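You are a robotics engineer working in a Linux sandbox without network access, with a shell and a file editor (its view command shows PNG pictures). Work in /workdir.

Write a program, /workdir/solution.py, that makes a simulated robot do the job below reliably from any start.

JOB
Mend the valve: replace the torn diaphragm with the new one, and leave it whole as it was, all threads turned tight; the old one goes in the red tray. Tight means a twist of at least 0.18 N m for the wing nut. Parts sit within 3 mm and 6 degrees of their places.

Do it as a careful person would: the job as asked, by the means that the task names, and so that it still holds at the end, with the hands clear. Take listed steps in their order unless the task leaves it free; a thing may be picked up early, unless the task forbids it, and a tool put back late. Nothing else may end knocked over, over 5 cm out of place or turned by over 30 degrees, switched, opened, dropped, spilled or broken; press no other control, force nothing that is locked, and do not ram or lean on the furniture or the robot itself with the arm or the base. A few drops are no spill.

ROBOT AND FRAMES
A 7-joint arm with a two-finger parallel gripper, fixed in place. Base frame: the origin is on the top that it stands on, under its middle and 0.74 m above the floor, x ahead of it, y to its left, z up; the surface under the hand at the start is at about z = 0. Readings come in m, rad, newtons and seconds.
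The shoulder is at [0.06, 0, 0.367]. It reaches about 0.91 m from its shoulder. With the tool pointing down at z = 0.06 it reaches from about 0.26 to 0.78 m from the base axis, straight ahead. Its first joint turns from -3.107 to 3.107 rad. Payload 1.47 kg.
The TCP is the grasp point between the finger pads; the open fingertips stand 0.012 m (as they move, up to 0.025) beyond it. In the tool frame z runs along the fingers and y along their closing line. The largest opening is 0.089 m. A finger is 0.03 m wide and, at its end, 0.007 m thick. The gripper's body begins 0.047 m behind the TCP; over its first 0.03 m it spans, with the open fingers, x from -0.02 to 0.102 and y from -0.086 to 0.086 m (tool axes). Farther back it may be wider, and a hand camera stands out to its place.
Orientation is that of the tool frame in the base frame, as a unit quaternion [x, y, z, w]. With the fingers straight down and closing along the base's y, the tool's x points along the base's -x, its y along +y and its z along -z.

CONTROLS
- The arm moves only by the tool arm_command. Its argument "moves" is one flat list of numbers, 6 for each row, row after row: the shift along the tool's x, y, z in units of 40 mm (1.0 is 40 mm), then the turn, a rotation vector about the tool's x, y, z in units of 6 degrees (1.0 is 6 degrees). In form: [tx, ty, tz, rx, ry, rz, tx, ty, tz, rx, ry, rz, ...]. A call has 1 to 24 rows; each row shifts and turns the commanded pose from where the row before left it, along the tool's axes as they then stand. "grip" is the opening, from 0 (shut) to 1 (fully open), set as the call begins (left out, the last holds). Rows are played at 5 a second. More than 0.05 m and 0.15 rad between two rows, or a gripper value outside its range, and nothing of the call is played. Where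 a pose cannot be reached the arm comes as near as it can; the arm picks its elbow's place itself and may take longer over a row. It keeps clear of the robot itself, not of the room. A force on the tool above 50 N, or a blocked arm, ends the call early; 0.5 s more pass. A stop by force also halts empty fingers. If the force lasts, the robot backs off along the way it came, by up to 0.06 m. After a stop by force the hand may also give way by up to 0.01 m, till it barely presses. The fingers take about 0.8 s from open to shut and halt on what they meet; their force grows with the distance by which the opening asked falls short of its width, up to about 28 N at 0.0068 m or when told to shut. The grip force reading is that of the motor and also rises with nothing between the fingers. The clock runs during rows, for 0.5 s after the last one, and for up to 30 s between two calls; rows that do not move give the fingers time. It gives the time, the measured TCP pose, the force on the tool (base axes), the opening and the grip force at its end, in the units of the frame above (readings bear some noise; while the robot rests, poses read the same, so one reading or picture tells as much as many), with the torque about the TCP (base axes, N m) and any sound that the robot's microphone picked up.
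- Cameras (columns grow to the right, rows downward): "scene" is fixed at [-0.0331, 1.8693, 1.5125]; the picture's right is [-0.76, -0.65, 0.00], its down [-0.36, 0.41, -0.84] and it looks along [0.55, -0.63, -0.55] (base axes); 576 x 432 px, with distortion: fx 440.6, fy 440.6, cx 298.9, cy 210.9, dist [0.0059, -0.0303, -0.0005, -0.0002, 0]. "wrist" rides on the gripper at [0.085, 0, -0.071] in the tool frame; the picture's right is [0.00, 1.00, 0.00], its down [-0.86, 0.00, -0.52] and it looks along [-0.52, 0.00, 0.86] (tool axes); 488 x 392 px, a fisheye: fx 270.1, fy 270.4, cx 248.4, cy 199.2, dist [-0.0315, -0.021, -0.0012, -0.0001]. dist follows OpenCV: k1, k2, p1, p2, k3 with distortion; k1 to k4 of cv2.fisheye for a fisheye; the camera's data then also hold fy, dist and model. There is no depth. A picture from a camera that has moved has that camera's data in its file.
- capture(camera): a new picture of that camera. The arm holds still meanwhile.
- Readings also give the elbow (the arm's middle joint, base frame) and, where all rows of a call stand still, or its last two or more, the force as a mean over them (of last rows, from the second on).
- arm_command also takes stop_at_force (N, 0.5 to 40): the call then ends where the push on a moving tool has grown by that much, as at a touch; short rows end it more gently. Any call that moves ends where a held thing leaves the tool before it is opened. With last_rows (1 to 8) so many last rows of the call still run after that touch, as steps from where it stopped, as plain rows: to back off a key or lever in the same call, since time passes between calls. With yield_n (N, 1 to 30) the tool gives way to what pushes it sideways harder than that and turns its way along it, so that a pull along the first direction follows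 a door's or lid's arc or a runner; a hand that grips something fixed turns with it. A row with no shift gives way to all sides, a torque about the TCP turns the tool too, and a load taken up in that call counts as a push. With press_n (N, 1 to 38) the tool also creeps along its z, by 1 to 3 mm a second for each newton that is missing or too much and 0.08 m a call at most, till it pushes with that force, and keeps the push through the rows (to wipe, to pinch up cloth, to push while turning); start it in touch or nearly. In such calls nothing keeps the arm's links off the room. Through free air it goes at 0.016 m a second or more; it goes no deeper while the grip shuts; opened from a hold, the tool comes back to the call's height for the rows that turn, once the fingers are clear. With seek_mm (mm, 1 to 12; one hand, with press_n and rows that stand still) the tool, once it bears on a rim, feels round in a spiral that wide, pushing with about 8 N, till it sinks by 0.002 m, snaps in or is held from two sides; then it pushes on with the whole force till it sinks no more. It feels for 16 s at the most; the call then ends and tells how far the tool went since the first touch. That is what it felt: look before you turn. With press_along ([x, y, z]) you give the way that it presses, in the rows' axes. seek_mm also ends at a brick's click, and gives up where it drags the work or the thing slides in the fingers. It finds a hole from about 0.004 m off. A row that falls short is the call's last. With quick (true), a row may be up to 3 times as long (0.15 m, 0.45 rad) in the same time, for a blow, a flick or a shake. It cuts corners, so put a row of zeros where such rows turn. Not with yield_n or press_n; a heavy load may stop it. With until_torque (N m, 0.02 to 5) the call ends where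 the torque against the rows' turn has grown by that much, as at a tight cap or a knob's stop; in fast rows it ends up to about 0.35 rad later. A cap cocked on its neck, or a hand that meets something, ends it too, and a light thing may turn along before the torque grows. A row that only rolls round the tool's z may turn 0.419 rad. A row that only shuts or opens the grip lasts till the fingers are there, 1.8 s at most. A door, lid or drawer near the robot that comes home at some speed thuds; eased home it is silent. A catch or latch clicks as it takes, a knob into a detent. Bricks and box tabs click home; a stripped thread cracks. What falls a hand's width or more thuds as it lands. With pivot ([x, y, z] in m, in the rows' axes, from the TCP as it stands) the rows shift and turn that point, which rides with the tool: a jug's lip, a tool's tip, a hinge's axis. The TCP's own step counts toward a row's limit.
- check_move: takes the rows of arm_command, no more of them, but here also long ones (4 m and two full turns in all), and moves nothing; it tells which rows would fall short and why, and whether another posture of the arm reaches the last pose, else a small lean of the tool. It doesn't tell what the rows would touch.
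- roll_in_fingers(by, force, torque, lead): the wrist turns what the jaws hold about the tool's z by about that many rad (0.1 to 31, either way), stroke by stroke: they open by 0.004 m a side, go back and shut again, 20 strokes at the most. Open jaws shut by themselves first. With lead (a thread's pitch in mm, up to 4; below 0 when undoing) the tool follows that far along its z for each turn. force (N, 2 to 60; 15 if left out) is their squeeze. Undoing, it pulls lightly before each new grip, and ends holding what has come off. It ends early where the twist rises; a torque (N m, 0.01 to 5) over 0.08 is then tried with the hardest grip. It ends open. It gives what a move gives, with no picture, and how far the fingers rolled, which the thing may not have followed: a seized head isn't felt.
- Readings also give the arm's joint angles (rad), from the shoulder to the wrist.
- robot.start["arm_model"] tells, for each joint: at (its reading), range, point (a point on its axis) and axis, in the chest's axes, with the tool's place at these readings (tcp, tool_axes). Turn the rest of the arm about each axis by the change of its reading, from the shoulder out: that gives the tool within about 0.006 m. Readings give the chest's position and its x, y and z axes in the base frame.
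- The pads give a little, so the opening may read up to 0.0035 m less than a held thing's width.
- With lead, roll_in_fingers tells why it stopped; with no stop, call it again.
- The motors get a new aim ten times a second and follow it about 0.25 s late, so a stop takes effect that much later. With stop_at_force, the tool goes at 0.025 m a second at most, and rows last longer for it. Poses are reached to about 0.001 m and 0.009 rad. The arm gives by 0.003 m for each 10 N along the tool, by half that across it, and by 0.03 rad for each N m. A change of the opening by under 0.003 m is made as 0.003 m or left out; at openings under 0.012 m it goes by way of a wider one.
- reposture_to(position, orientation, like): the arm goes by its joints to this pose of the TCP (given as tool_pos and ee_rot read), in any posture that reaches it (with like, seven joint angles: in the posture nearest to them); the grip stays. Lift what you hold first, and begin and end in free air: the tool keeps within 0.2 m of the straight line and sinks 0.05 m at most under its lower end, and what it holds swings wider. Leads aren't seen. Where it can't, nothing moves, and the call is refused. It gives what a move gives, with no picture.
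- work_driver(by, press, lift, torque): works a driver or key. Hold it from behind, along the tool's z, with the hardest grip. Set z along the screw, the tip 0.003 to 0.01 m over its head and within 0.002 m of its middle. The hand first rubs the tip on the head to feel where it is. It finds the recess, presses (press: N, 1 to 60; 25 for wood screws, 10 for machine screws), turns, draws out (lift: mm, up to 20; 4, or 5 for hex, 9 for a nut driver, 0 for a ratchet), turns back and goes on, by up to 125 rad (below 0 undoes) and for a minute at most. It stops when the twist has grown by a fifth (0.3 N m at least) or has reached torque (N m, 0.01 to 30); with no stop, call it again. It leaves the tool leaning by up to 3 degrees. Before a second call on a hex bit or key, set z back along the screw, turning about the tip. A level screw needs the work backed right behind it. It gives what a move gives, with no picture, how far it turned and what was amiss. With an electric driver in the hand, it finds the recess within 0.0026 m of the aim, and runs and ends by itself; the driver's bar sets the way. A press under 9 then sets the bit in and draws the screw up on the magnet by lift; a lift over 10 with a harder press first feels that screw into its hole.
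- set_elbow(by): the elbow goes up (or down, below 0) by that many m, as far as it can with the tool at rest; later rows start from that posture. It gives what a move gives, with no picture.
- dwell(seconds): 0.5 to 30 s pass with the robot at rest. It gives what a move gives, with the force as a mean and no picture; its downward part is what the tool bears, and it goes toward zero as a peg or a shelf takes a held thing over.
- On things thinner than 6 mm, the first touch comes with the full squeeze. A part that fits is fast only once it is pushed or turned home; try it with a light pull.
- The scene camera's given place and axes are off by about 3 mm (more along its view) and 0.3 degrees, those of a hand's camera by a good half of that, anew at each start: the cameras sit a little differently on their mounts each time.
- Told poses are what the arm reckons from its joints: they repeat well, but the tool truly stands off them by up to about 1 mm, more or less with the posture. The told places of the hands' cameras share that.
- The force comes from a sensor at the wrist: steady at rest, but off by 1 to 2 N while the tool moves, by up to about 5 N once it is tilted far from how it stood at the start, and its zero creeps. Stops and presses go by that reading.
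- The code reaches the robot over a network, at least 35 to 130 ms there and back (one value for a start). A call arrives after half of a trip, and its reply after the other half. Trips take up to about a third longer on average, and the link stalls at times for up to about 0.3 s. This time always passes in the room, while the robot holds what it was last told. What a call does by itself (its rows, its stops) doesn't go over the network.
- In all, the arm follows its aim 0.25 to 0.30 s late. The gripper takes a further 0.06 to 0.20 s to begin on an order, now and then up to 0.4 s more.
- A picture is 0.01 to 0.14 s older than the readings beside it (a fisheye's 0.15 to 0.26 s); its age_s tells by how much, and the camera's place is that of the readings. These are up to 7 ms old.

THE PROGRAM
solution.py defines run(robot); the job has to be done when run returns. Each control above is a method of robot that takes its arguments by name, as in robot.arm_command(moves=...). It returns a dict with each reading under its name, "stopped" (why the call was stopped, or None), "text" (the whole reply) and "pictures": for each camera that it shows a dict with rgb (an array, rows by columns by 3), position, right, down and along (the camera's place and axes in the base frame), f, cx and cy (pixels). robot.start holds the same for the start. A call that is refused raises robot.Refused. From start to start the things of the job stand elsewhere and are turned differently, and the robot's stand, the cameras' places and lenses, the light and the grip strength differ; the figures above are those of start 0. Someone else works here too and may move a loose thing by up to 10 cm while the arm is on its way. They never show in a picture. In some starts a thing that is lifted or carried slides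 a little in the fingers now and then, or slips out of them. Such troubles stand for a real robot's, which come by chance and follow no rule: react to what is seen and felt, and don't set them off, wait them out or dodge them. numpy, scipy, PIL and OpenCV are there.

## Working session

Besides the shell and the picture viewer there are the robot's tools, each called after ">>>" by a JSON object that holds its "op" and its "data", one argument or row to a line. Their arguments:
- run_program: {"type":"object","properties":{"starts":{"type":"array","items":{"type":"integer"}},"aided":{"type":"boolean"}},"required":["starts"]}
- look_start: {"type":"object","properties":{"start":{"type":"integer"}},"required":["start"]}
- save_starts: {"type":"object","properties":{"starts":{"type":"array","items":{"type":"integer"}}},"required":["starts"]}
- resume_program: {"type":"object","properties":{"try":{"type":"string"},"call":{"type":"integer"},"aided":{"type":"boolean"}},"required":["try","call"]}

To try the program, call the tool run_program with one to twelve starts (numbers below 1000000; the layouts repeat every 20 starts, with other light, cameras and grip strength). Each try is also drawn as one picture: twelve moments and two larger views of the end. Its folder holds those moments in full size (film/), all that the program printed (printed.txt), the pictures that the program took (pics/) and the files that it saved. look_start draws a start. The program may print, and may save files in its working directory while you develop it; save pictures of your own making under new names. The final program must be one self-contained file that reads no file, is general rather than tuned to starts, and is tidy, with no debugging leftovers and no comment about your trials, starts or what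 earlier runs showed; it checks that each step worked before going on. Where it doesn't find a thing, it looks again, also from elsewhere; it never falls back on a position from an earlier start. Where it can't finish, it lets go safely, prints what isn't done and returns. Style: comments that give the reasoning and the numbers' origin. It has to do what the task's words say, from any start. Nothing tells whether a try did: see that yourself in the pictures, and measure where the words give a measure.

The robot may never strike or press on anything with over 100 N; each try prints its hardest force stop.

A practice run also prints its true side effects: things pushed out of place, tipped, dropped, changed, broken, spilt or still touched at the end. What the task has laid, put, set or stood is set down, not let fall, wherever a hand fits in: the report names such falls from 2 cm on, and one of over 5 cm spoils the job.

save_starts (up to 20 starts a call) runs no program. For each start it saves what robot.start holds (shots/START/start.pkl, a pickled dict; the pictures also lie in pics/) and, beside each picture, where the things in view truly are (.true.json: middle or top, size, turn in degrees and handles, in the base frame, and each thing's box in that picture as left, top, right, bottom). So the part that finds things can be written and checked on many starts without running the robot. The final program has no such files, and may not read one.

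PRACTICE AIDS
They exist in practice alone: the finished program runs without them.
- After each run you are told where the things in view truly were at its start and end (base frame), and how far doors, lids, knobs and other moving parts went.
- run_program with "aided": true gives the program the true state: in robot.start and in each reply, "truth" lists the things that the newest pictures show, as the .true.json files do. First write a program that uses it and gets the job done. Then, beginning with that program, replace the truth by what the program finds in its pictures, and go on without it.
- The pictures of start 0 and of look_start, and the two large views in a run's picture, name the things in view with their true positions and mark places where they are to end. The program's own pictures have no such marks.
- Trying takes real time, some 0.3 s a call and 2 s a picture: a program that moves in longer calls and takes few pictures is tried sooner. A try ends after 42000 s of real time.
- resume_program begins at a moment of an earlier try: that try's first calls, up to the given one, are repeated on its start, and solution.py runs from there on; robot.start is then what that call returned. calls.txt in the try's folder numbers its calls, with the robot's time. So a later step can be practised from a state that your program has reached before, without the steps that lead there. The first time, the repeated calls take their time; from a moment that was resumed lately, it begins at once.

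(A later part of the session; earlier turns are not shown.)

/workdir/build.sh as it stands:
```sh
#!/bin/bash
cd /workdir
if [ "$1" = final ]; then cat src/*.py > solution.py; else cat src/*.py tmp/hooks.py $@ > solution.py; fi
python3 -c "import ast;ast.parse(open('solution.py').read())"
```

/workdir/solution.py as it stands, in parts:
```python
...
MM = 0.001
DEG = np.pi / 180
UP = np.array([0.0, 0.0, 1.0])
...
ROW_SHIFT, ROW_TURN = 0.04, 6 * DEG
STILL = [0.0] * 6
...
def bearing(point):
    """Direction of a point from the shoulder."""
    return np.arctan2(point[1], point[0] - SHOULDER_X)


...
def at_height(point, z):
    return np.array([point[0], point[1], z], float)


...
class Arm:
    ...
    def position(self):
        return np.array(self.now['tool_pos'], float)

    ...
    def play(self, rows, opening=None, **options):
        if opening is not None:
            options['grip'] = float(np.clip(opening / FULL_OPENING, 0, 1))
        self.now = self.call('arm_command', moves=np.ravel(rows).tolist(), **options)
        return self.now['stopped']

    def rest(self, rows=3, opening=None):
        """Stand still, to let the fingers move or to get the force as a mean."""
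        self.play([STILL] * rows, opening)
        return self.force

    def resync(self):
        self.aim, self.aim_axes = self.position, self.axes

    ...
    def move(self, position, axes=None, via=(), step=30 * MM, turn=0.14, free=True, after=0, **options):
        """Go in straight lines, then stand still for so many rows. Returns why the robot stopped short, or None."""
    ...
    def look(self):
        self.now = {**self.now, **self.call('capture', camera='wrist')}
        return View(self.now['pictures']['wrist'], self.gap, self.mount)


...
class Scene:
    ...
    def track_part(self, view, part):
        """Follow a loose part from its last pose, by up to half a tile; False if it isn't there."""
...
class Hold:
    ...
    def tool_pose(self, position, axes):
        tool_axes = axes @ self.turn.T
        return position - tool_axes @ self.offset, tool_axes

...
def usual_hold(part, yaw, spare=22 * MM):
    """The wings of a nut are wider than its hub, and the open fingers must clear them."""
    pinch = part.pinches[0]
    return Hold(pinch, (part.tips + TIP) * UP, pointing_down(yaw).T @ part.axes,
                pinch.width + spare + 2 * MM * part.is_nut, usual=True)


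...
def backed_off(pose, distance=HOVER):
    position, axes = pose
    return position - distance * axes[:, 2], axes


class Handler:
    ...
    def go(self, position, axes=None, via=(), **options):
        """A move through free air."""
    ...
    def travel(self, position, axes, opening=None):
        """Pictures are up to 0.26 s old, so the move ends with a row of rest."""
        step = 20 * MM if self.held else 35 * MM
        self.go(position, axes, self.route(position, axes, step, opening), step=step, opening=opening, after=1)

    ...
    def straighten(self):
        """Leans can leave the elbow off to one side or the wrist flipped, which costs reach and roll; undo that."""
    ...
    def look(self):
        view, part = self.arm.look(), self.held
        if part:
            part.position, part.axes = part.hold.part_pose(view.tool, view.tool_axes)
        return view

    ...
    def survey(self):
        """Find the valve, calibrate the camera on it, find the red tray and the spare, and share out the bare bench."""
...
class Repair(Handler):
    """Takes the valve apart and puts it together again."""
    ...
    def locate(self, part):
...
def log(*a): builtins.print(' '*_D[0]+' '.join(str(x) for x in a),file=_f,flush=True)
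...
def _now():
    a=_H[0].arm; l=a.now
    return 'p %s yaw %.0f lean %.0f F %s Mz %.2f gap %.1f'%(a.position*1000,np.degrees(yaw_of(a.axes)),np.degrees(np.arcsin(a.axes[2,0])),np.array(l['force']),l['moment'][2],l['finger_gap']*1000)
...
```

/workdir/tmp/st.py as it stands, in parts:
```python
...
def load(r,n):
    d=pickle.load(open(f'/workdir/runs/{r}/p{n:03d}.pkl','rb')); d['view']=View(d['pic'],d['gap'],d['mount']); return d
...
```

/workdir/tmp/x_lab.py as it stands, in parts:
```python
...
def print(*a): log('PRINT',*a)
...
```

View /workdir/runs/035_start119/film.png

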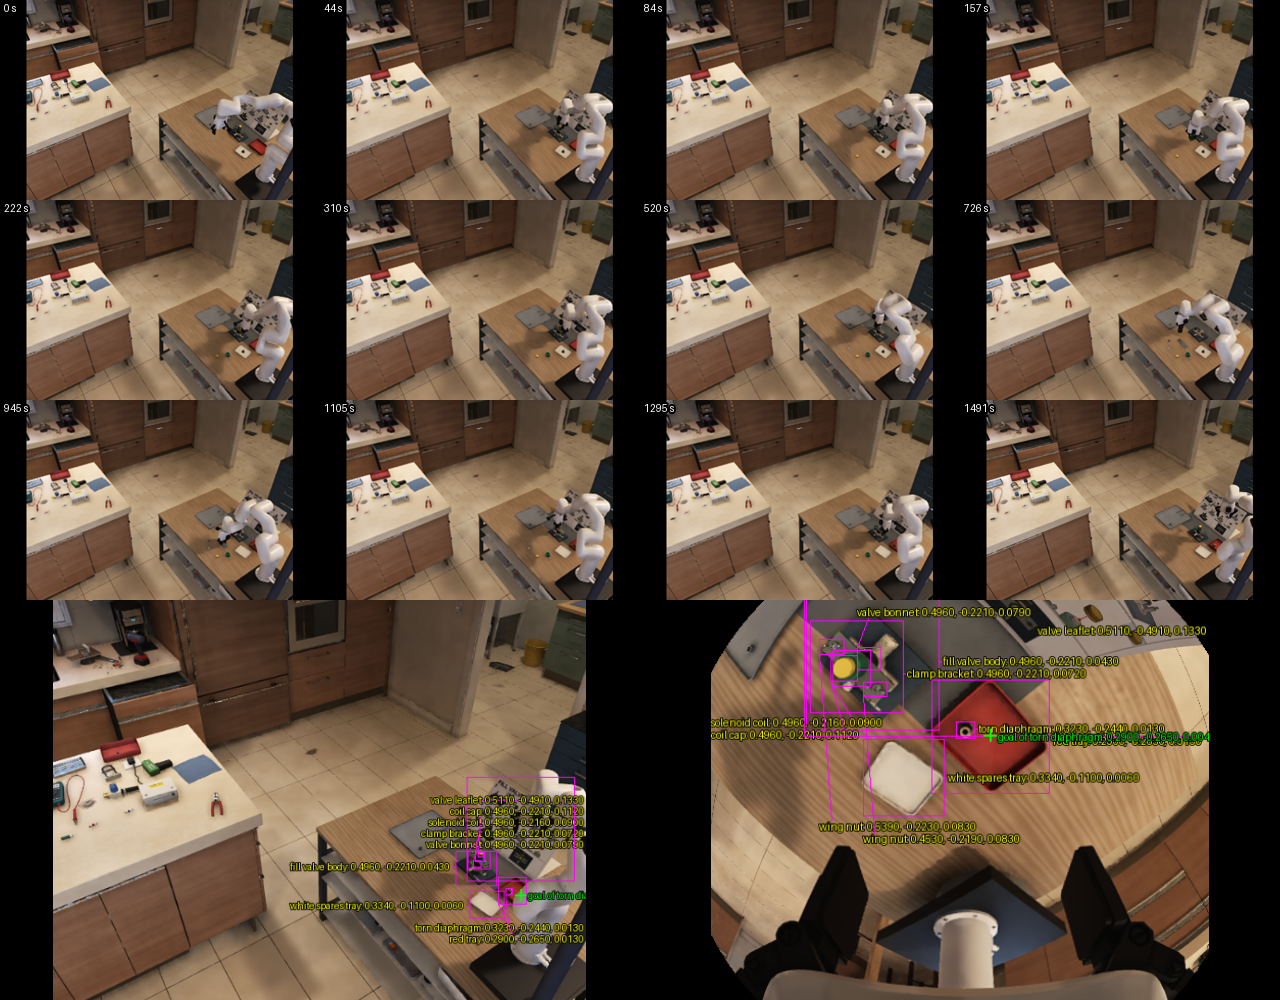

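```bash
cd /workdir && grep -h "50 N" runs/034_start106/log.txt | cut -c1-120; python3 - <<'EOF'
import json,glob
for f in sorted(glob.glob('/workdir/shots/*/pics/*wrist.true.json')+glob.glob('/workdir/shots/*/*wrist.true.json'))[:20]:
    t=json.load(open(f)); t=t if isinstance(t,list) else t.get('things',t)
    for x in t:
        if x['name'] in('scrap','red tray') or 'goal' in x['name']: print(f.split('/')[3],{k:v for k,v in x.items() if k not in('box',)})
EOF
cat tmp/x_lab.py
```

```text
 ! c293 628.2 stopped in row 5: the force on the tool passed its limit at 50 N (the readings are from after the stop); t
0 {'name': 'scrap', 'top': [0.29, -0.215, 0.004], 'size': [0.134, 0.114], 'yaw': 180.0}
1 {'name': 'scrap', 'top': [0.19, -0.315, 0.004], 'size': [0.134, 0.114], 'yaw': 180.0}
10 {'name': 'scrap', 'top': [0.29, -0.315, 0.004], 'size': [0.134, 0.114], 'yaw': 180.0}
11 {'name': 'scrap', 'top': [0.29, -0.265, 0.004], 'size': [0.134, 0.114], 'yaw': 180.0}
12 {'name': 'scrap', 'top': [0.24, -0.315, 0.004], 'size': [0.134, 0.114], 'yaw': 180.0}
12 {'name': 'red tray', 'centre': [0.24, -0.315, 0.013], 'size': [0.14, 0.12, 0.025], 'yaw': 180.0, 'tilt': 0, 'foot_top_z': [0.0, 0.025]}
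13 {'name': 'scrap', 'top': [0.29, -0.315, 0.004], 'size': [0.134, 0.114], 'yaw': 180.0}
14 {'name': 'scrap', 'top': [0.14, -0.265, 0.004], 'size': [0.134, 0.114], 'yaw': 180.0}
15 {'name': 'scrap', 'top': [0.29, -0.215, 0.004], 'size': [0.134, 0.114], 'yaw': -180.0}
15 {'name': 'red tray', 'centre': [0.29, -0.215, 0.013], 'size': [0.14, 0.12, 0.025], 'yaw': -180.0, 'tilt': 0, 'foot_top_z': [0.0, 0.025]}
16 {'name': 'scrap', 'top': [0.19, -0.315, 0.004], 'size': [0.134, 0.114], 'yaw': 180.0}
17 {'name': 'scrap', 'top': [0.29, -0.215, 0.004], 'size': [0.134, 0.114], 'yaw': 180.0}
18 {'name': 'scrap', 'top': [0.14, -0.315, 0.004], 'size': [0.134, 0.114], 'yaw': 180.0}
18 {'name': 'red tray', 'centre': [0.14, -0.315, 0.013], 'size': [0.14, 0.12, 0.025], 'yaw': 180.0, 'tilt': 0, 'foot_top_z': [0.0, 0.025]}
19 {'name': 'scrap', 'top': [0.29, -0.265, 0.004], 'size': [0.134, 0.114], 'yaw': 180.0}
2 {'name': 'scrap', 'top': [0.24, -0.165, 0.004], 'size': [0.134, 0.114], 'yaw': 180.0}
3 {'name': 'scrap', 'top': [0.189, -0.311, 0.004], 'size': [0.134, 0.114], 'yaw': 180.0}
3 {'name': 'red tray', 'centre': [0.189, -0.311, 0.013], 'size': [0.14, 0.12, 0.025], 'yaw': 180.0, 'tilt': 0, 'foot_top_z': [0.0, 0.025]}
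4 {'name': 'scrap', 'top': [0.24, -0.215, 0.004], 'size': [0.134, 0.114], 'yaw': 180.0}
5 {'name': 'scrap', 'top': [0.19, -0.265, 0.004], 'size': [0.134, 0.114], 'yaw': 180.0}
6 {'name': 'scrap', 'top': [0.29, -0.315, 0.004], 'size': [0.134, 0.114], 'yaw': 180.0}
6 {'name': 'red tray', 'centre': [0.29, -0.315, 0.013], 'size': [0.14, 0.12, 0.025], 'yaw': 180.0, 'tilt': 0, 'foot_top_z': [0.0, 0.025]}
7 {'name': 'scrap', 'top': [0.14, -0.265, 0.004], 'size': [0.134, 0.114], 'yaw': 180.0}
8 {'name': 'scrap', 'top': [0.29, -0.315, 0.004], 'size': [0.134, 0.114], 'yaw': 180.0}
8 {'name': 'red tray', 'centre': [0.29, -0.315, 0.013], 'size': [0.14, 0.12, 0.025], 'yaw': 180.0, 'tilt': 0, 'foot_top_z': [0.0, 0.025]}
9 {'name': 'scrap', 'top': [0.29, -0.315, 0.004], 'size': [0.134, 0.114], 'yaw': 180.0}


# ---- experiment: drop parts again and again near the valve, and see them brought back to their spots
def print(*a): log('PRINT',*a)
_fp=Handler.find_part; _fn=Counter()
class _GiveUp(Exception): pass
def _f2(self,part):
    _fn[part.name]+=1
    if _fn[part.name]>7: raise _GiveUp('too many searches')
    return _fp(self,part)
Handler.find_part=_f2
def _cycle(self,part,rng,over_valve):
    arm,sc=self.arm,self.scene
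    for _ in range(3):
        try:
            if self.unsettled: self.get_clear()
            self.straighten()
            if part.where=='lost': self.locate(part)
            self.pick_up(part); break
        except Trouble as e: self.unsettled=True
    if not self.held or not part.hold.usual: return 'skipped'
    try:
        if over_valve:
            position,axes=self.seat_pose(part); position=at_height(position,self.safe_levels([(position,axes)])[0])
            way=self.route(position,axes,20*MM)+[(position,axes)]
            k=max([j for j,(p,a) in enumerate(way) if level_distance(p,position)>rng.uniform(.012,.06)] or [1])
            arm.move(*way[k-1],way[:k-1],step=20*MM); goal=way[k]
        else:
            goal=(at_height(arm.aim,.075),pointing_down(bearing(arm.aim)+rng.uniform(-2.2,2.2),-rng.uniform(30,38)*DEG))
            self.travel(*goal)
        self.check_hold()
        arm.move(*goal,step=20*MM,opening=part.hold.pinch.width+20*MM,after=2); arm.rest(6,0.0)
        log('DROP',part.name,'at',(arm.position-sc.position)@sc.axes*1000)
        self.check_hold()
    except Trouble: self.unsettled=True
    _fn.clear()
    self.work_through([(part,'bench')])
    return 'ok after %d searches'%_fn[part.name] if self.arrived(part,'bench') else 'FAILED'
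def _lab(self):
    sc=self.scene; P=list(sc.parts.values()); self.survey()
    rng=np.random.default_rng(int(abs(sc.position[0])*1e6))
    self.work_through([(p,'bench') for p in P[:_OFF]])
    for k,over in _PLAN:
        try: res=_cycle(self,P[k],rng,over)
        except _GiveUp as e: res='GAVE UP'; _D[0]=0; self.unsettled=True
        log('RESULT',P[k].name,over,res)
        if 'ok' not in res:
            _fn.clear()
            if _fn.setdefault('bad',0) or k!=2 or P[3].where!='valve': break
            self.work_through([(P[3],'bench')]); P[2]=P[3]
Repair.mend=_lab
_OFF=3; _PLAN=[(2,1),(2,0),(2,1),(2,1),(2,0),(2,1)]
```

```bash
cd /workdir && cat > tmp/x_sq.py <<'EOF'


# ---- experiment: ways of shutting on the diaphragm, and the force stops that they give
def print(*a): log('PRINT',*a)
def _up(mm): return [0,0,-mm*MM/ROW_SHIFT,0,0,0]
_V={'A':(None,[STILL]*5),'L':(None,[STILL]*20),'B':(None,[STILL,_up(2),STILL,STILL]),'C':(19*MM,[_up(.5)]*5)}
def _lab(self):
    sc,arm=self.scene,self.arm; self.survey(); part=sc.parts['new diaphragm']; self.straighten(); self.locate(part)
    rng=np.random.default_rng(int(abs(sc.position[0])*1e6)); names=list(_V); n=0; res={k:[] for k in names}
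    for batch in range(_BATCHES):
        hold=usual_hold(part,bearing(part.position)+rng.uniform(-1.3,1.3))
        self.travel(*backed_off(hold.tool_pose(part.position,part.axes)),hold.opening)
        if not sc.track_part(self.look(),part):
            self.locate(part)
            if not part.upright: log('TOPPLED'); break
            continue
        pos,ax=hold.tool_pose(part.position,part.axes)
        for k in range(7):
            name=names[n%len(names)]; n+=1; pre,rows=_V[name]
            p=pos+np.r_[rng.uniform(-.6,.6,2),rng.uniform(-.4,.4)]*MM
            arm.move(p,ax,step=10*MM,after=1,opening=pre or hold.opening)
            z0,t0=arm.position[2],arm.now['time_s']
            st=arm.play(rows,0.0); arm.aim=arm.aim-sum(r[2] for r in rows)*ROW_SHIFT*UP
            log('TRIAL',name,'STOP' if st else 'ok',(st or '')[:75],'t %.1f'%(arm.now['time_s']-t0),'dz %.1f'%((arm.position[2]-z0)*1000),'mean',arm.force,_now())
            res[name].append(bool(st))
            if st: arm.resync()
            if k==6:
                arm.move(at_height(p,p[2]+4*MM),after=2); self.look()
                log('HELD',name,[('%.1f'%((arm.position[2]-t['centre'][2])*1000),t['tilt']) for t in arm.now.get('truth') or [] if 'new' in t['name']])
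            arm.move(at_height(p,p[2]+2*MM),free=False); arm.rest(1,hold.opening)
            if st: break
        self.go(*backed_off((arm.aim,ax)))
    builtins.print({k:(sum(v),len(v)) for k,v in res.items()})
Repair.mend=_lab
_BATCHES=20
EOF
./build.sh tmp/x_sq.py
```

```text
(no output)
```

>>> {"op": "run_program", "data": {
  "starts": [119,106,113],
  "aided": true
}}

```text
start 119: the program ran to its end; ended at 917 s after 611 calls; force stops 7, the hardest at 50 N; side effects: none; picture: runs/036_start119/film.png
truly, at the start (base frame, m): fill valve body middle [0.497, -0.223, 0.043], turned 178.0 degrees; new diaphragm middle [0.334, -0.11, 0.013], turned -172.0 degrees; valve bonnet middle [0.497, -0.223, 0.079], turned 178.0 degrees; clamp bracket middle [0.497, -0.223, 0.072], turned 178.0 degrees; solenoid coil middle [0.497, -0.218, 0.09], turned 178.0 degrees; wing nut middle [0.54, -0.224, 0.083], turned 178.0 degrees; wing nut middle [0.454, -0.222, 0.083], turned 178.0 degrees; coil cap middle [0.497, -0.223, 0.112], turned 178.0 degrees; scrap top [0.29, -0.265, 0.004], turned 180.0 degrees; white spares tray middle [0.334, -0.11, 0.006], turned -172.0 degrees
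truly, at the end (base frame, m): fill valve body middle [0.497, -0.223, 0.043], turned 178.0 degrees; new diaphragm middle [0.334, -0.121, 0.013], turned -178.0 degrees; valve bonnet middle [0.497, -0.223, 0.079], turned 178.0 degrees; clamp bracket middle [0.497, -0.223, 0.072], turned 178.0 degrees; solenoid coil middle [0.497, -0.218, 0.09], turned 178.0 degrees; wing nut middle [0.54, -0.224, 0.083], turned 178.0 degrees; wing nut middle [0.454, -0.222, 0.083], turned 178.0 degrees; coil cap middle [0.497, -0.223, 0.112], turned 178.0 degrees; scrap top [0.29, -0.265, 0.004], turned 180.0 degrees; white spares tray middle [0.346, -0.11, 0.006], turned -172.0 degrees; red tray middle [0.29, -0.265, 0.013], turned 180.0 degrees
{'A': (3, 31), 'L': (2, 31), 'B': (1, 31), 'C': (1, 31)}

start 106: the program ran to its end; ended at 959 s after 658 calls; force stops 3, the hardest at 50 N; side effects: none; picture: runs/036_start106/film.png
truly, at the start (base frame, m): fill valve body middle [0.52, -0.079, 0.043], turned 139.0 degrees; new diaphragm middle [0.332, -0.141, 0.013], turned 172.0 degrees; valve bonnet middle [0.52, -0.079, 0.079], turned 139.0 degrees; clamp bracket middle [0.52, -0.079, 0.072], turned 139.0 degrees; solenoid coil middle [0.524, -0.076, 0.09], turned 139.0 degrees; wing nut middle [0.553, -0.107, 0.083], turned 139.0 degrees; wing nut middle [0.488, -0.051, 0.083], turned 139.0 degrees; coil cap middle [0.52, -0.079, 0.112], turned 139.0 degrees; scrap top [0.29, -0.315, 0.004], turned 180.0 degrees; red tray middle [0.29, -0.315, 0.013], turned 180.0 degrees; white spares tray middle [0.332, -0.141, 0.006], turned 172.0 degrees
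truly, at the end (base frame, m): fill valve body middle [0.52, -0.079, 0.043], turned 139.0 degrees; new diaphragm middle [0.346, -0.128, 0.013], turned 127.0 degrees; valve bonnet middle [0.52, -0.079, 0.079], turned 139.0 degrees; clamp bracket middle [0.52, -0.079, 0.072], turned 139.0 degrees; solenoid coil middle [0.524, -0.076, 0.09], turned 139.0 degrees; wing nut middle [0.553, -0.107, 0.083], turned 139.0 degrees; wing nut middle [0.488, -0.051, 0.083], turned 139.0 degrees; coil cap middle [0.52, -0.079, 0.112], turned 139.0 degrees; scrap top [0.29, -0.315, 0.004], turned 180.0 degrees; white spares tray middle [0.339, -0.145, 0.006], turned 171.0 degrees; red tray middle [0.29, -0.315, 0.013], turned 180.0 degrees
{'A': (0, 34), 'L': (2, 34), 'B': (1, 33), 'C': (0, 33)}

start 113: the program ran to its end; ended at 853 s after 586 calls; force stops 5, the hardest at 136 N; side effects: none; picture: runs/036_start113/film.png
truly, at the start (base frame, m): fill valve body middle [0.532, -0.25, 0.043], turned -155.0 degrees; new diaphragm middle [0.323, -0.145, 0.013], turned -148.0 degrees; valve bonnet middle [0.532, -0.25, 0.079], turned -155.0 degrees; clamp bracket middle [0.532, -0.25, 0.072], turned -155.0 degrees; solenoid coil middle [0.53, -0.245, 0.09], turned -155.0 degrees; wing nut middle [0.571, -0.231, 0.083], turned -155.0 degrees; wing nut middle [0.493, -0.268, 0.083], turned -155.0 degrees; coil cap middle [0.532, -0.25, 0.112], turned -155.0 degrees; scrap top [0.29, -0.315, 0.004], turned 180.0 degrees; white spares tray middle [0.323, -0.145, 0.006], turned -148.0 degrees
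truly, at the end (base frame, m): fill valve body middle [0.532, -0.25, 0.043], turned -155.0 degrees; new diaphragm middle [0.321, -0.144, 0.013], turned 163.0 degrees; valve bonnet middle [0.532, -0.25, 0.079], turned -155.0 degrees; clamp bracket middle [0.532, -0.25, 0.072], turned -155.0 degrees; solenoid coil middle [0.53, -0.245, 0.09], turned -155.0 degrees; wing nut middle [0.571, -0.231, 0.083], turned -155.0 degrees; wing nut middle [0.493, -0.268, 0.083], turned -155.0 degrees; coil cap middle [0.532, -0.25, 0.112], turned -155.0 degrees; scrap top [0.29, -0.315, 0.004], turned 180.0 degrees; white spares tray middle [0.328, -0.144, 0.006], turned -148.0 degrees; red tray middle [0.29, -0.315, 0.013], turned 180.0 degrees
{'A': (3, 30), 'L': (2, 29), 'B': (0, 29), 'C': (0, 29)}
```

```bash
cd /workdir && ./build.sh; for s in 119 106 113; do echo == $s; grep -n -E "STOP|passed its limit" runs/036_start$s/log.txt | grep -v "^[0-9]*: *! .*row" | sed -E 's/the force on the tool passed its limit//' | cut -c1-220;  grep -c "passed its limit" runs/036_start$s/log.txt; grep HELD runs/036_start$s/log.txt | tr -d "'[]()," | sed 's/HELD//' | tr '\n' ';'; echo; done; grep -B3 -A3 "136 N" runs/036_start113/log.txt | cut -c1-260; grep TRIAL runs/036_start113/log.txt | head -12 | cut -c1-200
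```

```text
== 119
68:TRIAL A STOP stopped in row 4:  at 50 N (the readi t 2.1 dz 0.5 mean [-0.8 -0.3  1.3] p [ 324.5 -118.8   36.8] yaw -54 lean 0 F [-0.2 -0.3 -0.3] Mz 0.00 gap 8.0
76:TRIAL L STOP stopped in row 1:  at 50 N (the readi t 1.1 dz 0.8 mean [-1.  -0.2  1.5] p [ 326.2 -121.1   37.8] yaw -59 lean -0 F [-0.5  0.1  0.6] Mz 0.00 gap 7.7
84:TRIAL C STOP stopped in row 1:  at 50 N (the readi t 1.0 dz 0.7 mean [-0.5 -0.1  0.1] p [ 326.1 -120.8   37.8] yaw -90 lean 0 F [-0.5 -0.1  0.1] Mz -0.01 gap 9.5
91:TRIAL A STOP stopped in row 2:  at 50 N (the readi t 1.6 dz -0.1 mean [-0.8  0.1  1.9] p [ 326.1 -119.2   36.5] yaw -81 lean 0 F [-0.5 -0.1 -0.3] Mz 0.00 gap 8.0
105:TRIAL B STOP stopped in row 1:  at 50 N (the readi t 1.3 dz 1.3 mean [-0.6 -0.8  0.6] p [ 317.7 -120.9   38.1] yaw 26 lean -0 F [-0.6 -0.8  0.6] Mz -0.01 gap 7.7
110:TRIAL L STOP stopped in row 1:  at 50 N (the readi t 1.3 dz 0.4 mean [-0.9 -0.2  1.1] p [ 318.4 -122.7   37.5] yaw -78 lean 0 F [-0.8 -0.9  1.3] Mz -0.01 gap 8.3
125:TRIAL A STOP stopped in row 1:  at 50 N (the readi t 1.2 dz 1.1 mean [-1.2 -0.3  2.4] p [ 328.8 -119.9   38. ] yaw -61 lean -0 F [-1.6 -0.5  4. ] Mz -0.02 gap 8.0
14
 B 23.3 0; L 22.8 0; A 25.0 0; C 24.6 0; B 24.7 0; L 23.4 1; A 22.7 0; C 24.3 0; A 23.4 0; C 24.8 0; B 24.5 1; L 24.2 0; A 23.7 0; C 24.6 0;
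== 106
45:TRIAL L STOP stopped in row 5:  at 50 N (the readi t 2.0 dz 0.6 mean [-0.7  0.1  1.6] p [ 337.1 -144.2   37. ] yaw -66 lean -0 F [-0.1  0.4 -0.3] Mz 0.01 gap 8.5
98:TRIAL B STOP stopped in row 1:  at 50 N (the readi t 1.2 dz 1.6 mean [-0.5 -0.2  0.2] p [ 350.5 -135.2   38.1] yaw 24 lean 0 F [-0.5 -0.2  0.2] Mz -0.01 gap 8.1
143:TRIAL L STOP stopped in row 1:  at 50 N (the readi t 1.2 dz 1.1 mean [-0.9  0.1  3.4] p [ 345.7 -135.    37.8] yaw -87 lean 0 F [-0.5 -1.1  3.8] Mz -0.01 gap 7.5
6
 B 25.2 0; L 24.1 3; A 25.4 1; C 24.2 0; A 24.7 1; C 24.4 0; B 23.8 0; L 24.7 0; A 24.1 0; L 24.9 0; A 24.3 0; C 24.4 0; B 24.3 0; L 24.3 0; A 25.5 0; C 24.1 2; B 23.2 2; L 24.3 1;
== 113
8:TRIAL A STOP stopped in row 2:  at 50 N (the readi t 1.2 dz 1.4 mean [-0.1  0.   2.3] p [ 322.2 -144.1   37.8] yaw -79 lean -0 F [ 0.  -0.2  0.4] Mz 0.00 gap 8.5
11:TRIAL L STOP stopped in row 3:  at 50 N (the readi t 1.6 dz -0.1 mean [-0.3  0.2  1.9] p [ 322.9 -145.5   36.5] yaw -81 lean 0 F [0.2 0.5 0.7] Mz -0.01 gap 8.5
42:TRIAL A STOP stopped in row 1:  at 50 N (the readi t 1.2 dz 0.8 mean [-0.2  0.3  2.5] p [ 316.9 -140.8   37.9] yaw -52 lean -0 F [0.3 0.2 0.4] Mz 0.01 gap 8.0
54:TRIAL A STOP stopped in row 3:  at 50 N (the readi t 1.4 dz 0.2 mean [-0.5  0.3  2.2] p [ 316.  -140.3   36.4] yaw -76 lean 0 F [-0.1 -0.3  0.7] Mz 0.00 gap 8.5
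153:TRIAL L STOP stopped in row 3:  at 136 N (the read t 1.7 dz -0.1 mean [-1.3 -0.3  2.1] p [ 320.2 -144.2   36.5] yaw -97 lean 0 F [-0.6 -0.4  0.4] Mz 0.00 gap 8.5
10
 A 24.6 1; C 25.0 1; B 24.4 0; C 24.1 0; C 24.4 3; B 24.6 2; L 24.4 0; A 24.5 1; C 25.8 1; B 24.9 2; L 25.7 1; A 24.9 0; C 24.9 0; B 24.9 1; L 22.3 4; A 24.7 0;
TRIAL B ok  t 2.1 dz 1.8 mean [-0.5 -0.5  0.3] p [ 320.5 -145.    39.3] yaw -97 lean 0 F [-0.5 -0.5  0.4] Mz 0.00 gap 8.0
TRIAL C ok  t 2.0 dz 1.5 mean [-0.6 -0.4  0.3] p [ 321.  -144.1   38.7] yaw -96 lean 0 F [-0.6 -0.4  0.3] Mz 0.00 gap 8.0
TRIAL A ok  t 2.2 dz 1.0 mean [-0.8  0.1  3.2] p [ 320.8 -145.1   37.6] yaw -96 lean -0 F [-0.7  0.2  4. ] Mz 0.01 gap 8.5
! c546 800.2 stopped in row 3: the force on the tool passed its limit at 136 N (the readings are from after the stop); the commanded pose is now the measured one 
TRIAL L STOP stopped in row 3: the force on the tool passed its limit at 136 N (the read t 1.7 dz -0.1 mean [-1.3 -0.3  2.1] p [ 320.2 -144.2   36.5] yaw -97 lean 0 F [-0.6 -0.4  0.4] Mz 0.00 gap 8.5
HELD L [('22.3', 4)]
part p46 new diaphragm True [ 0.5 -0.4] 0.0 agree 0.75 TRUE-est [0.2 0.  0.4] tilt 0/0 yaw 156
TRIAL B ok  t 1.8 dz 2.3 mean [-0.6 -0.3  0.4] p [ 321.  -145.1   39.4] yaw 5 lean 0 F [-0.5 -0.4  0.4] Mz 0.00 gap 8.7
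TRIAL A STOP stopped in row 2: the force on the tool passed its limit at 50 N (the readi t 1.2 dz 1.4 mean [-0.1  0.   2.3] p [ 322.2 -144.1   37.8] yaw -79 lean -0 F [ 0.  -0.2  0.4] Mz 0.00 gap 8.5
TRIAL L STOP stopped in row 3: the force on the tool passed its limit at 50 N (the readi t 1.6 dz -0.1 mean [-0.3  0.2  1.9] p [ 322.9 -145.5   36.5] yaw -81 lean 0 F [0.2 0.5 0.7] Mz -0.01 gap 8.5
TRIAL B ok  t 1.8 dz 2.5 mean [ 0.  -0.1  0.2] p [ 313.2 -146.6   40. ] yaw -25 lean -0 F [ 0.1 -0.1  0.3] Mz 0.00 gap 8.5
TRIAL C ok  t 2.0 dz 1.9 mean [0.  0.  0.1] p [ 313.9 -146.6   39.1] yaw -25 lean 0 F [0.  0.  0.1] Mz 0.00 gap 8.5
TRIAL A ok  t 2.0 dz 0.7 mean [0.6 1.  2.2] p [ 314.  -147.5   37.7] yaw -25 lean 0 F [0.7 1.1 2.7] Mz 0.01 gap 8.0
TRIAL L ok  t 5.2 dz 1.2 mean [-0.8 -0.6  3.8] p [ 313.2 -147.    38.5] yaw -25 lean 0 F [-0.6 -0.5  4.1] Mz 0.00 gap 8.0
TRIAL B ok  t 2.0 dz 1.1 mean [-0.1  0.   0.2] p [ 312.8 -147.9   38.5] yaw -25 lean -0 F [0.  0.  0.2] Mz 0.00 gap 8.0
TRIAL C ok  t 2.1 dz 2.1 mean [0.2 0.1 0.1] p [ 312.7 -148.    39.1] yaw -25 lean -0 F [0.2 0.1 0.1] Mz 0.00 gap 8.0
TRIAL A ok  t 2.0 dz 0.9 mean [-0.2  0.4  3.1] p [ 312.9 -146.4   37.7] yaw -25 lean -0 F [-0.4  0.5  4.6] Mz 0.00 gap 8.0
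TRIAL L ok  t 5.0 dz 0.2 mean [ 0.1 -0.   1.1] p [ 316.3 -143.4   37.6] yaw -81 lean 0 F [0.1 0.  1.2] Mz 0.01 gap 8.5
TRIAL B ok  t 2.0 dz 1.4 mean [ 0.2 -0.2  0.5] p [ 316.4 -143.3   38.4] yaw -81 lean 0 F [0.3 0.  0.5] Mz 0.00 gap 8.5
TRIAL C ok  t 2.1 dz 2.9 mean [ 0.1 -0.1  0.2] p [ 316.3 -143.8   39.8] yaw -81 lean -0 F [ 0.1 -0.1  0.2] Mz 0.00 gap 8.7
```

```bash
cd /workdir && cat > tmp/x_sq.py <<'EOF'


# ---- experiment: ways of shutting on the diaphragm, and the force stops that they give
def print(*a): log('PRINT',*a)
# name: (opening asked, tips above the foot)
_V={'g0':(0,8),'g11':(11,8),'g12.5':(12.5,8),'g14':(14,8),'g0low':(0,5),'g0high':(0,12)}
def _lab(self):
    sc,arm=self.scene,self.arm; self.survey(); part=sc.parts['new diaphragm']; self.straighten(); self.locate(part)
    rng=np.random.default_rng(int(abs(sc.position[0])*1e6)); names=list(_V); n=0; res={k:[] for k in names+['air']}
    for batch in range(_BATCHES):
        hold=usual_hold(part,rng.uniform(-100,-50)*DEG)
        self.travel(*backed_off(hold.tool_pose(part.position,part.axes)),hold.opening)
        if not sc.track_part(self.look(),part):
            self.locate(part)
            if not part.upright: log('TOPPLED'); break
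            continue
        pos,ax=hold.tool_pose(part.position,part.axes)
        yaw=[t['yaw'] for t in arm.now.get('truth') or [] if 'new' in t['name']]
        for k in range(7):
            name=names[n%len(names)]; n+=1; g,tips=_V[name]
            p=pos+np.r_[rng.uniform(-.6,.6,2),rng.uniform(-.4,.4)+tips-8]*MM
            arm.move(p,ax,step=10*MM,after=1,opening=hold.opening)
            z0=arm.position[2]
            st=arm.play([STILL]*6,g*MM)
            log('TRIAL',name,'STOP' if st else 'ok',(st or '')[:75].replace('the force on the tool passed its limit',''),'dz %.1f'%((arm.position[2]-z0)*1000),'mean',arm.force,_now(),'gf %.1f'%arm.now['grip_force'],'dia',yaw)
            res[name].append(bool(st))
            if st: arm.resync()
            if k==6:
                arm.move(at_height(p,p[2]+5*MM),after=1); s2=arm.play([STILL]*6,0.0); res['air'].append(bool(s2)); self.look()
                log('HELD',name,[('%.1f'%((arm.position[2]-t['centre'][2])*1000-tips+8),t['tilt']) for t in arm.now.get('truth') or [] if 'new' in t['name']],'gap %.1f'%(arm.gap*1000))
                arm.move(at_height(p,p[2]+2*MM),free=False)
            arm.rest(1,hold.opening)
            if st: break
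        self.go(*backed_off((arm.aim,ax)))
    builtins.print({k:(sum(v),len(v)) for k,v in res.items()})
Repair.mend=_lab
_BATCHES=32
EOF
./build.sh tmp/x_sq.py
```

```text
(no output)
```

>>> {"op": "run_program", "data": {
  "starts": [119,106,113,108],
  "aided": true
}}

```text
start 119: the program ran to its end; ended at 1009 s after 670 calls; force stops 16, the hardest at 90 N; side effects: none; picture: runs/037_start119/film.png
truly, at the start (base frame, m): fill valve body middle [0.497, -0.223, 0.043], turned 178.0 degrees; new diaphragm middle [0.334, -0.11, 0.013], turned -172.0 degrees; valve bonnet middle [0.497, -0.223, 0.079], turned 178.0 degrees; clamp bracket middle [0.497, -0.223, 0.072], turned 178.0 degrees; solenoid coil middle [0.497, -0.218, 0.09], turned 178.0 degrees; wing nut middle [0.54, -0.224, 0.083], turned 178.0 degrees; wing nut middle [0.454, -0.222, 0.083], turned 178.0 degrees; coil cap middle [0.497, -0.223, 0.112], turned 178.0 degrees; scrap top [0.29, -0.265, 0.004], turned 180.0 degrees; white spares tray middle [0.334, -0.11, 0.006], turned -172.0 degrees
truly, at the end (base frame, m): fill valve body middle [0.497, -0.223, 0.043], turned 178.0 degrees; new diaphragm middle [0.3, -0.118, 0.013], turned -96.0 degrees; valve bonnet middle [0.497, -0.223, 0.079], turned 178.0 degrees; clamp bracket middle [0.497, -0.223, 0.072], turned 178.0 degrees; solenoid coil middle [0.497, -0.218, 0.09], turned 178.0 degrees; wing nut middle [0.54, -0.224, 0.083], turned 178.0 degrees; wing nut middle [0.454, -0.222, 0.083], turned 178.0 degrees; coil cap middle [0.497, -0.223, 0.112], turned 178.0 degrees; scrap top [0.29, -0.265, 0.004], turned 180.0 degrees; white spares tray middle [0.338, -0.118, 0.006], turned -172.0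 degrees; red tray middle [0.29, -0.265, 0.013], turned 180.0 degrees
{'g0': (5, 28), 'g11': (3, 27), 'g12.5': (5, 27), 'g14': (0, 27), 'g0low': (7, 27), 'g0high': (0, 27), 'air': (0, 13)}

start 106: the program ran to its end; ended at 1190 s after 820 calls; force stops 6, the hardest at 50 N; side effects: none; picture: runs/037_start106/film.png
truly, at the start (base frame, m): fill valve body middle [0.52, -0.079, 0.043], turned 139.0 degrees; new diaphragm middle [0.332, -0.141, 0.013], turned 172.0 degrees; valve bonnet middle [0.52, -0.079, 0.079], turned 139.0 degrees; clamp bracket middle [0.52, -0.079, 0.072], turned 139.0 degrees; solenoid coil middle [0.524, -0.076, 0.09], turned 139.0 degrees; wing nut middle [0.553, -0.107, 0.083], turned 139.0 degrees; wing nut middle [0.488, -0.051, 0.083], turned 139.0 degrees; coil cap middle [0.52, -0.079, 0.112], turned 139.0 degrees; scrap top [0.29, -0.315, 0.004], turned 180.0 degrees; red tray middle [0.29, -0.315, 0.013], turned 180.0 degrees; white spares tray middle [0.332, -0.141, 0.006], turned 172.0 degrees
truly, at the end (base frame, m): fill valve body middle [0.52, -0.079, 0.043], turned 139.0 degrees; new diaphragm middle [0.31, -0.142, 0.013], turned 165.0 degrees; valve bonnet middle [0.52, -0.079, 0.079], turned 139.0 degrees; clamp bracket middle [0.52, -0.079, 0.072], turned 139.0 degrees; solenoid coil middle [0.524, -0.076, 0.09], turned 139.0 degrees; wing nut middle [0.553, -0.107, 0.083], turned 139.0 degrees; wing nut middle [0.488, -0.051, 0.083], turned 139.0 degrees; coil cap middle [0.52, -0.079, 0.112], turned 139.0 degrees; scrap top [0.29, -0.315, 0.004], turned 180.0 degrees; white spares tray middle [0.331, -0.141, 0.006], turned 172.0 degrees; red tray middle [0.29, -0.315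, 0.013], turned 180.0 degrees
{'g0': (2, 33), 'g11': (5, 33), 'g12.5': (1, 33), 'g14': (0, 33), 'g0low': (0, 33), 'g0high': (0, 33), 'air': (0, 26)}

start 113: the program ran to its end; ended at 1089 s after 743 calls; force stops 9, the hardest at 50 N; side effects: none; picture: runs/037_start113/film.png
truly, at the start (base frame, m): fill valve body middle [0.532, -0.25, 0.043], turned -155.0 degrees; new diaphragm middle [0.323, -0.145, 0.013], turned -148.0 degrees; valve bonnet middle [0.532, -0.25, 0.079], turned -155.0 degrees; clamp bracket middle [0.532, -0.25, 0.072], turned -155.0 degrees; solenoid coil middle [0.53, -0.245, 0.09], turned -155.0 degrees; wing nut middle [0.571, -0.231, 0.083], turned -155.0 degrees; wing nut middle [0.493, -0.268, 0.083], turned -155.0 degrees; coil cap middle [0.532, -0.25, 0.112], turned -155.0 degrees; scrap top [0.29, -0.315, 0.004], turned 180.0 degrees; white spares tray middle [0.323, -0.145, 0.006], turned -148.0 degrees
truly, at the end (base frame, m): fill valve body middle [0.532, -0.25, 0.043], turned -155.0 degrees; new diaphragm middle [0.297, -0.142, 0.013], turned -117.0 degrees; valve bonnet middle [0.532, -0.25, 0.079], turned -155.0 degrees; clamp bracket middle [0.532, -0.25, 0.072], turned -155.0 degrees; solenoid coil middle [0.53, -0.245, 0.09], turned -155.0 degrees; wing nut middle [0.571, -0.231, 0.083], turned -155.0 degrees; wing nut middle [0.493, -0.268, 0.083], turned -155.0 degrees; coil cap middle [0.532, -0.25, 0.112], turned -155.0 degrees; scrap top [0.29, -0.315, 0.004], turned 180.0 degrees; white spares tray middle [0.326, -0.148, 0.006], turned -148.0 degrees; red tray middle [0.29, -0.315, 0.013], turned 180.0 degrees
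{'g0': (3, 32), 'g11': (11, 31), 'g12.5': (7, 31), 'g14': (0, 31), 'g0low': (0, 31), 'g0high': (0, 31), 'air': (0, 15)}

start 108: the program ran to its end; ended at 1105 s after 742 calls; force stops 8, the hardest at 64 N; side effects: none; picture: runs/037_start108/film.png
truly, at the start (base frame, m): fill valve body middle [0.497, -0.133, 0.043], turned 165.0 degrees; new diaphragm middle [0.328, -0.172, 0.013], turned 164.0 degrees; valve bonnet middle [0.497, -0.133, 0.079], turned 165.0 degrees; clamp bracket middle [0.497, -0.133, 0.072], turned 165.0 degrees; solenoid coil middle [0.498, -0.128, 0.09], turned 165.0 degrees; wing nut middle [0.539, -0.144, 0.083], turned 165.0 degrees; wing nut middle [0.456, -0.121, 0.083], turned 165.0 degrees; coil cap middle [0.497, -0.133, 0.112], turned 165.0 degrees; scrap top [0.29, -0.315, 0.004], turned 180.0 degrees; white spares tray middle [0.328, -0.172, 0.006], turned 164.0 degrees; red tray middle [0.29, -0.315, 0.013], turned 180.0 degrees; valve leaflet middle [0.549, -0.533, 0.133], turned 178.0 degrees
truly, at the end (base frame, m): fill valve body middle [0.497, -0.133, 0.043], turned 165.0 degrees; new diaphragm middle [0.309, -0.168, 0.013], turned -179.0 degrees; valve bonnet middle [0.497, -0.133, 0.079], turned 165.0 degrees; clamp bracket middle [0.497, -0.133, 0.072], turned 165.0 degrees; solenoid coil middle [0.498, -0.128, 0.09], turned 165.0 degrees; wing nut middle [0.539, -0.144, 0.083], turned 165.0 degrees; wing nut middle [0.456, -0.121, 0.083], turned 165.0 degrees; coil cap middle [0.497, -0.133, 0.112], turned 165.0 degrees; scrap top [0.29, -0.315, 0.004], turned 180.0 degrees; white spares tray middle [0.331, -0.172, 0.006], turned 165.0 degrees; red tray middle [0.29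, -0.315, 0.013], turned 180.0 degrees
{'g0': (6, 30), 'g11': (2, 30), 'g12.5': (4, 30), 'g14': (0, 30), 'g0low': (1, 30), 'g0high': (0, 30), 'air': (0, 20)}
```

```bash
cd /workdir && ./build.sh; python3 - <<'EOF'
import re,glob,numpy as np,collections
T=collections.defaultdict(list);H=collections.defaultdict(list)
for f in sorted(glob.glob('/workdir/runs/037_*/log.txt')):
    for l in open(f):
        m=re.search(r'TRIAL (\S+) (\S+).*dz (\S+) mean \[\s*(\S+)\s+(\S+)\s+(\S+?)\s*\].*gap (\S+) gf (\S+)',l)
        if m: T[m[1]].append([float(m[i]) for i in range(3,9)])
        m=re.search(r"HELD (\S+) \[\('(\S+)', (\d+)\)\] gap (\S+)",l)
        if m: H[m[1]].append([float(m[i]) for i in (2,3,4)])
np.set_printoptions(precision=1,suppress=True,linewidth=200)
for k,v in T.items():
    v=np.array(v); h=np.array(H[k]); print(k,'dz,Fz,gap,gf pct5/50/95',[np.percentile(v[:,i],[5,50,95]) for i in (0,3,4,5)],'\n    HELD n',len(h),'offset',np.sort(h[:,0]),'tilt',np.sort(h[:,1]),'gap',np.sort(h[:,2])[[0,-1]])
EOF
```

```text
g0 dz,Fz,gap,gf pct5/50/95 [array([0. , 0.4, 1.2]), array([0.4, 2. , 3.8]), array([7.6, 8.1, 8.5]), array([27.4, 27.9, 28.3])] 
    HELD n 8 offset [23.2 23.5 24.1 24.1 24.8 24.9 25.  26.1] tilt [0. 0. 0. 0. 0. 0. 1. 3.] gap [7.5 8.5]
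g11 dz,Fz,gap,gf pct5/50/95 [array([-0.1,  0.2,  1. ]), array([0.2, 0.9, 2.7]), array([10.8, 12. , 12.4]), array([2.2, 3.7, 5.6])] 
    HELD n 15 offset [23.1 23.3 23.4 23.5 23.6 23.9 24.  24.  24.5 24.7 24.7 25.  25.1 25.7 28.3] tilt [0. 0. 0. 0. 0. 0. 0. 0. 0. 0. 1. 1. 1. 4. 4.] gap [8.  8.8]
g12.5 dz,Fz,gap,gf pct5/50/95 [array([-0.1,  0.1,  0.8]), array([0.1, 0.7, 2.5]), array([12. , 13.1, 13.3]), array([1.1, 2. , 3.5])] 
    HELD n 16 offset [23.5 23.8 24.5 24.6 24.7 25.  25.1 25.1 25.3 25.4 25.4 25.5 25.5 25.6 25.6 25.8] tilt [0. 0. 0. 0. 0. 0. 0. 0. 0. 0. 1. 1. 1. 1. 1. 1.] gap [8.  8.8]
g14 dz,Fz,gap,gf pct5/50/95 [array([-0.1,  0. ,  0.3]), array([-0.1,  0.5,  1. ]), array([13.9, 14.5, 14.7]), array([0.2, 0.7, 1.5])] 
    HELD n 16 offset [23.6 23.6 24.  24.4 24.6 24.9 25.  25.4 25.5 25.6 25.7 25.7 25.7 25.8 25.9 26.1] tilt [0. 0. 0. 0. 0. 0. 0. 0. 0. 0. 0. 0. 0. 0. 0. 1.] gap [7.6 8.7]
g0low dz,Fz,gap,gf pct5/50/95 [array([-0.1,  0.2,  1. ]), array([ 0.2,  1.1, 13.8]), array([8. , 8.5, 8.5]), array([27.3, 27.8, 28.4])] 
    HELD n 9 offset [23.3 23.9 24.1 24.2 24.3 24.6 24.7 24.8 25.1] tilt [0. 0. 0. 0. 0. 0. 0. 0. 1.] gap [8.  8.5]
g0high dz,Fz,gap,gf pct5/50/95 [array([0. , 0.3, 1. ]), array([0.2, 1.4, 2.5]), array([7.5, 8. , 8.5]), array([27.4, 27.9, 28.4])] 
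    HELD n 10 offset [21.8 23.4 23.4 23.9 23.9 24.  24.2 24.2 24.6 24.8] tilt [0. 0. 0. 0. 0. 0. 0. 1. 1. 1.] gap [7.5 8.5]
```

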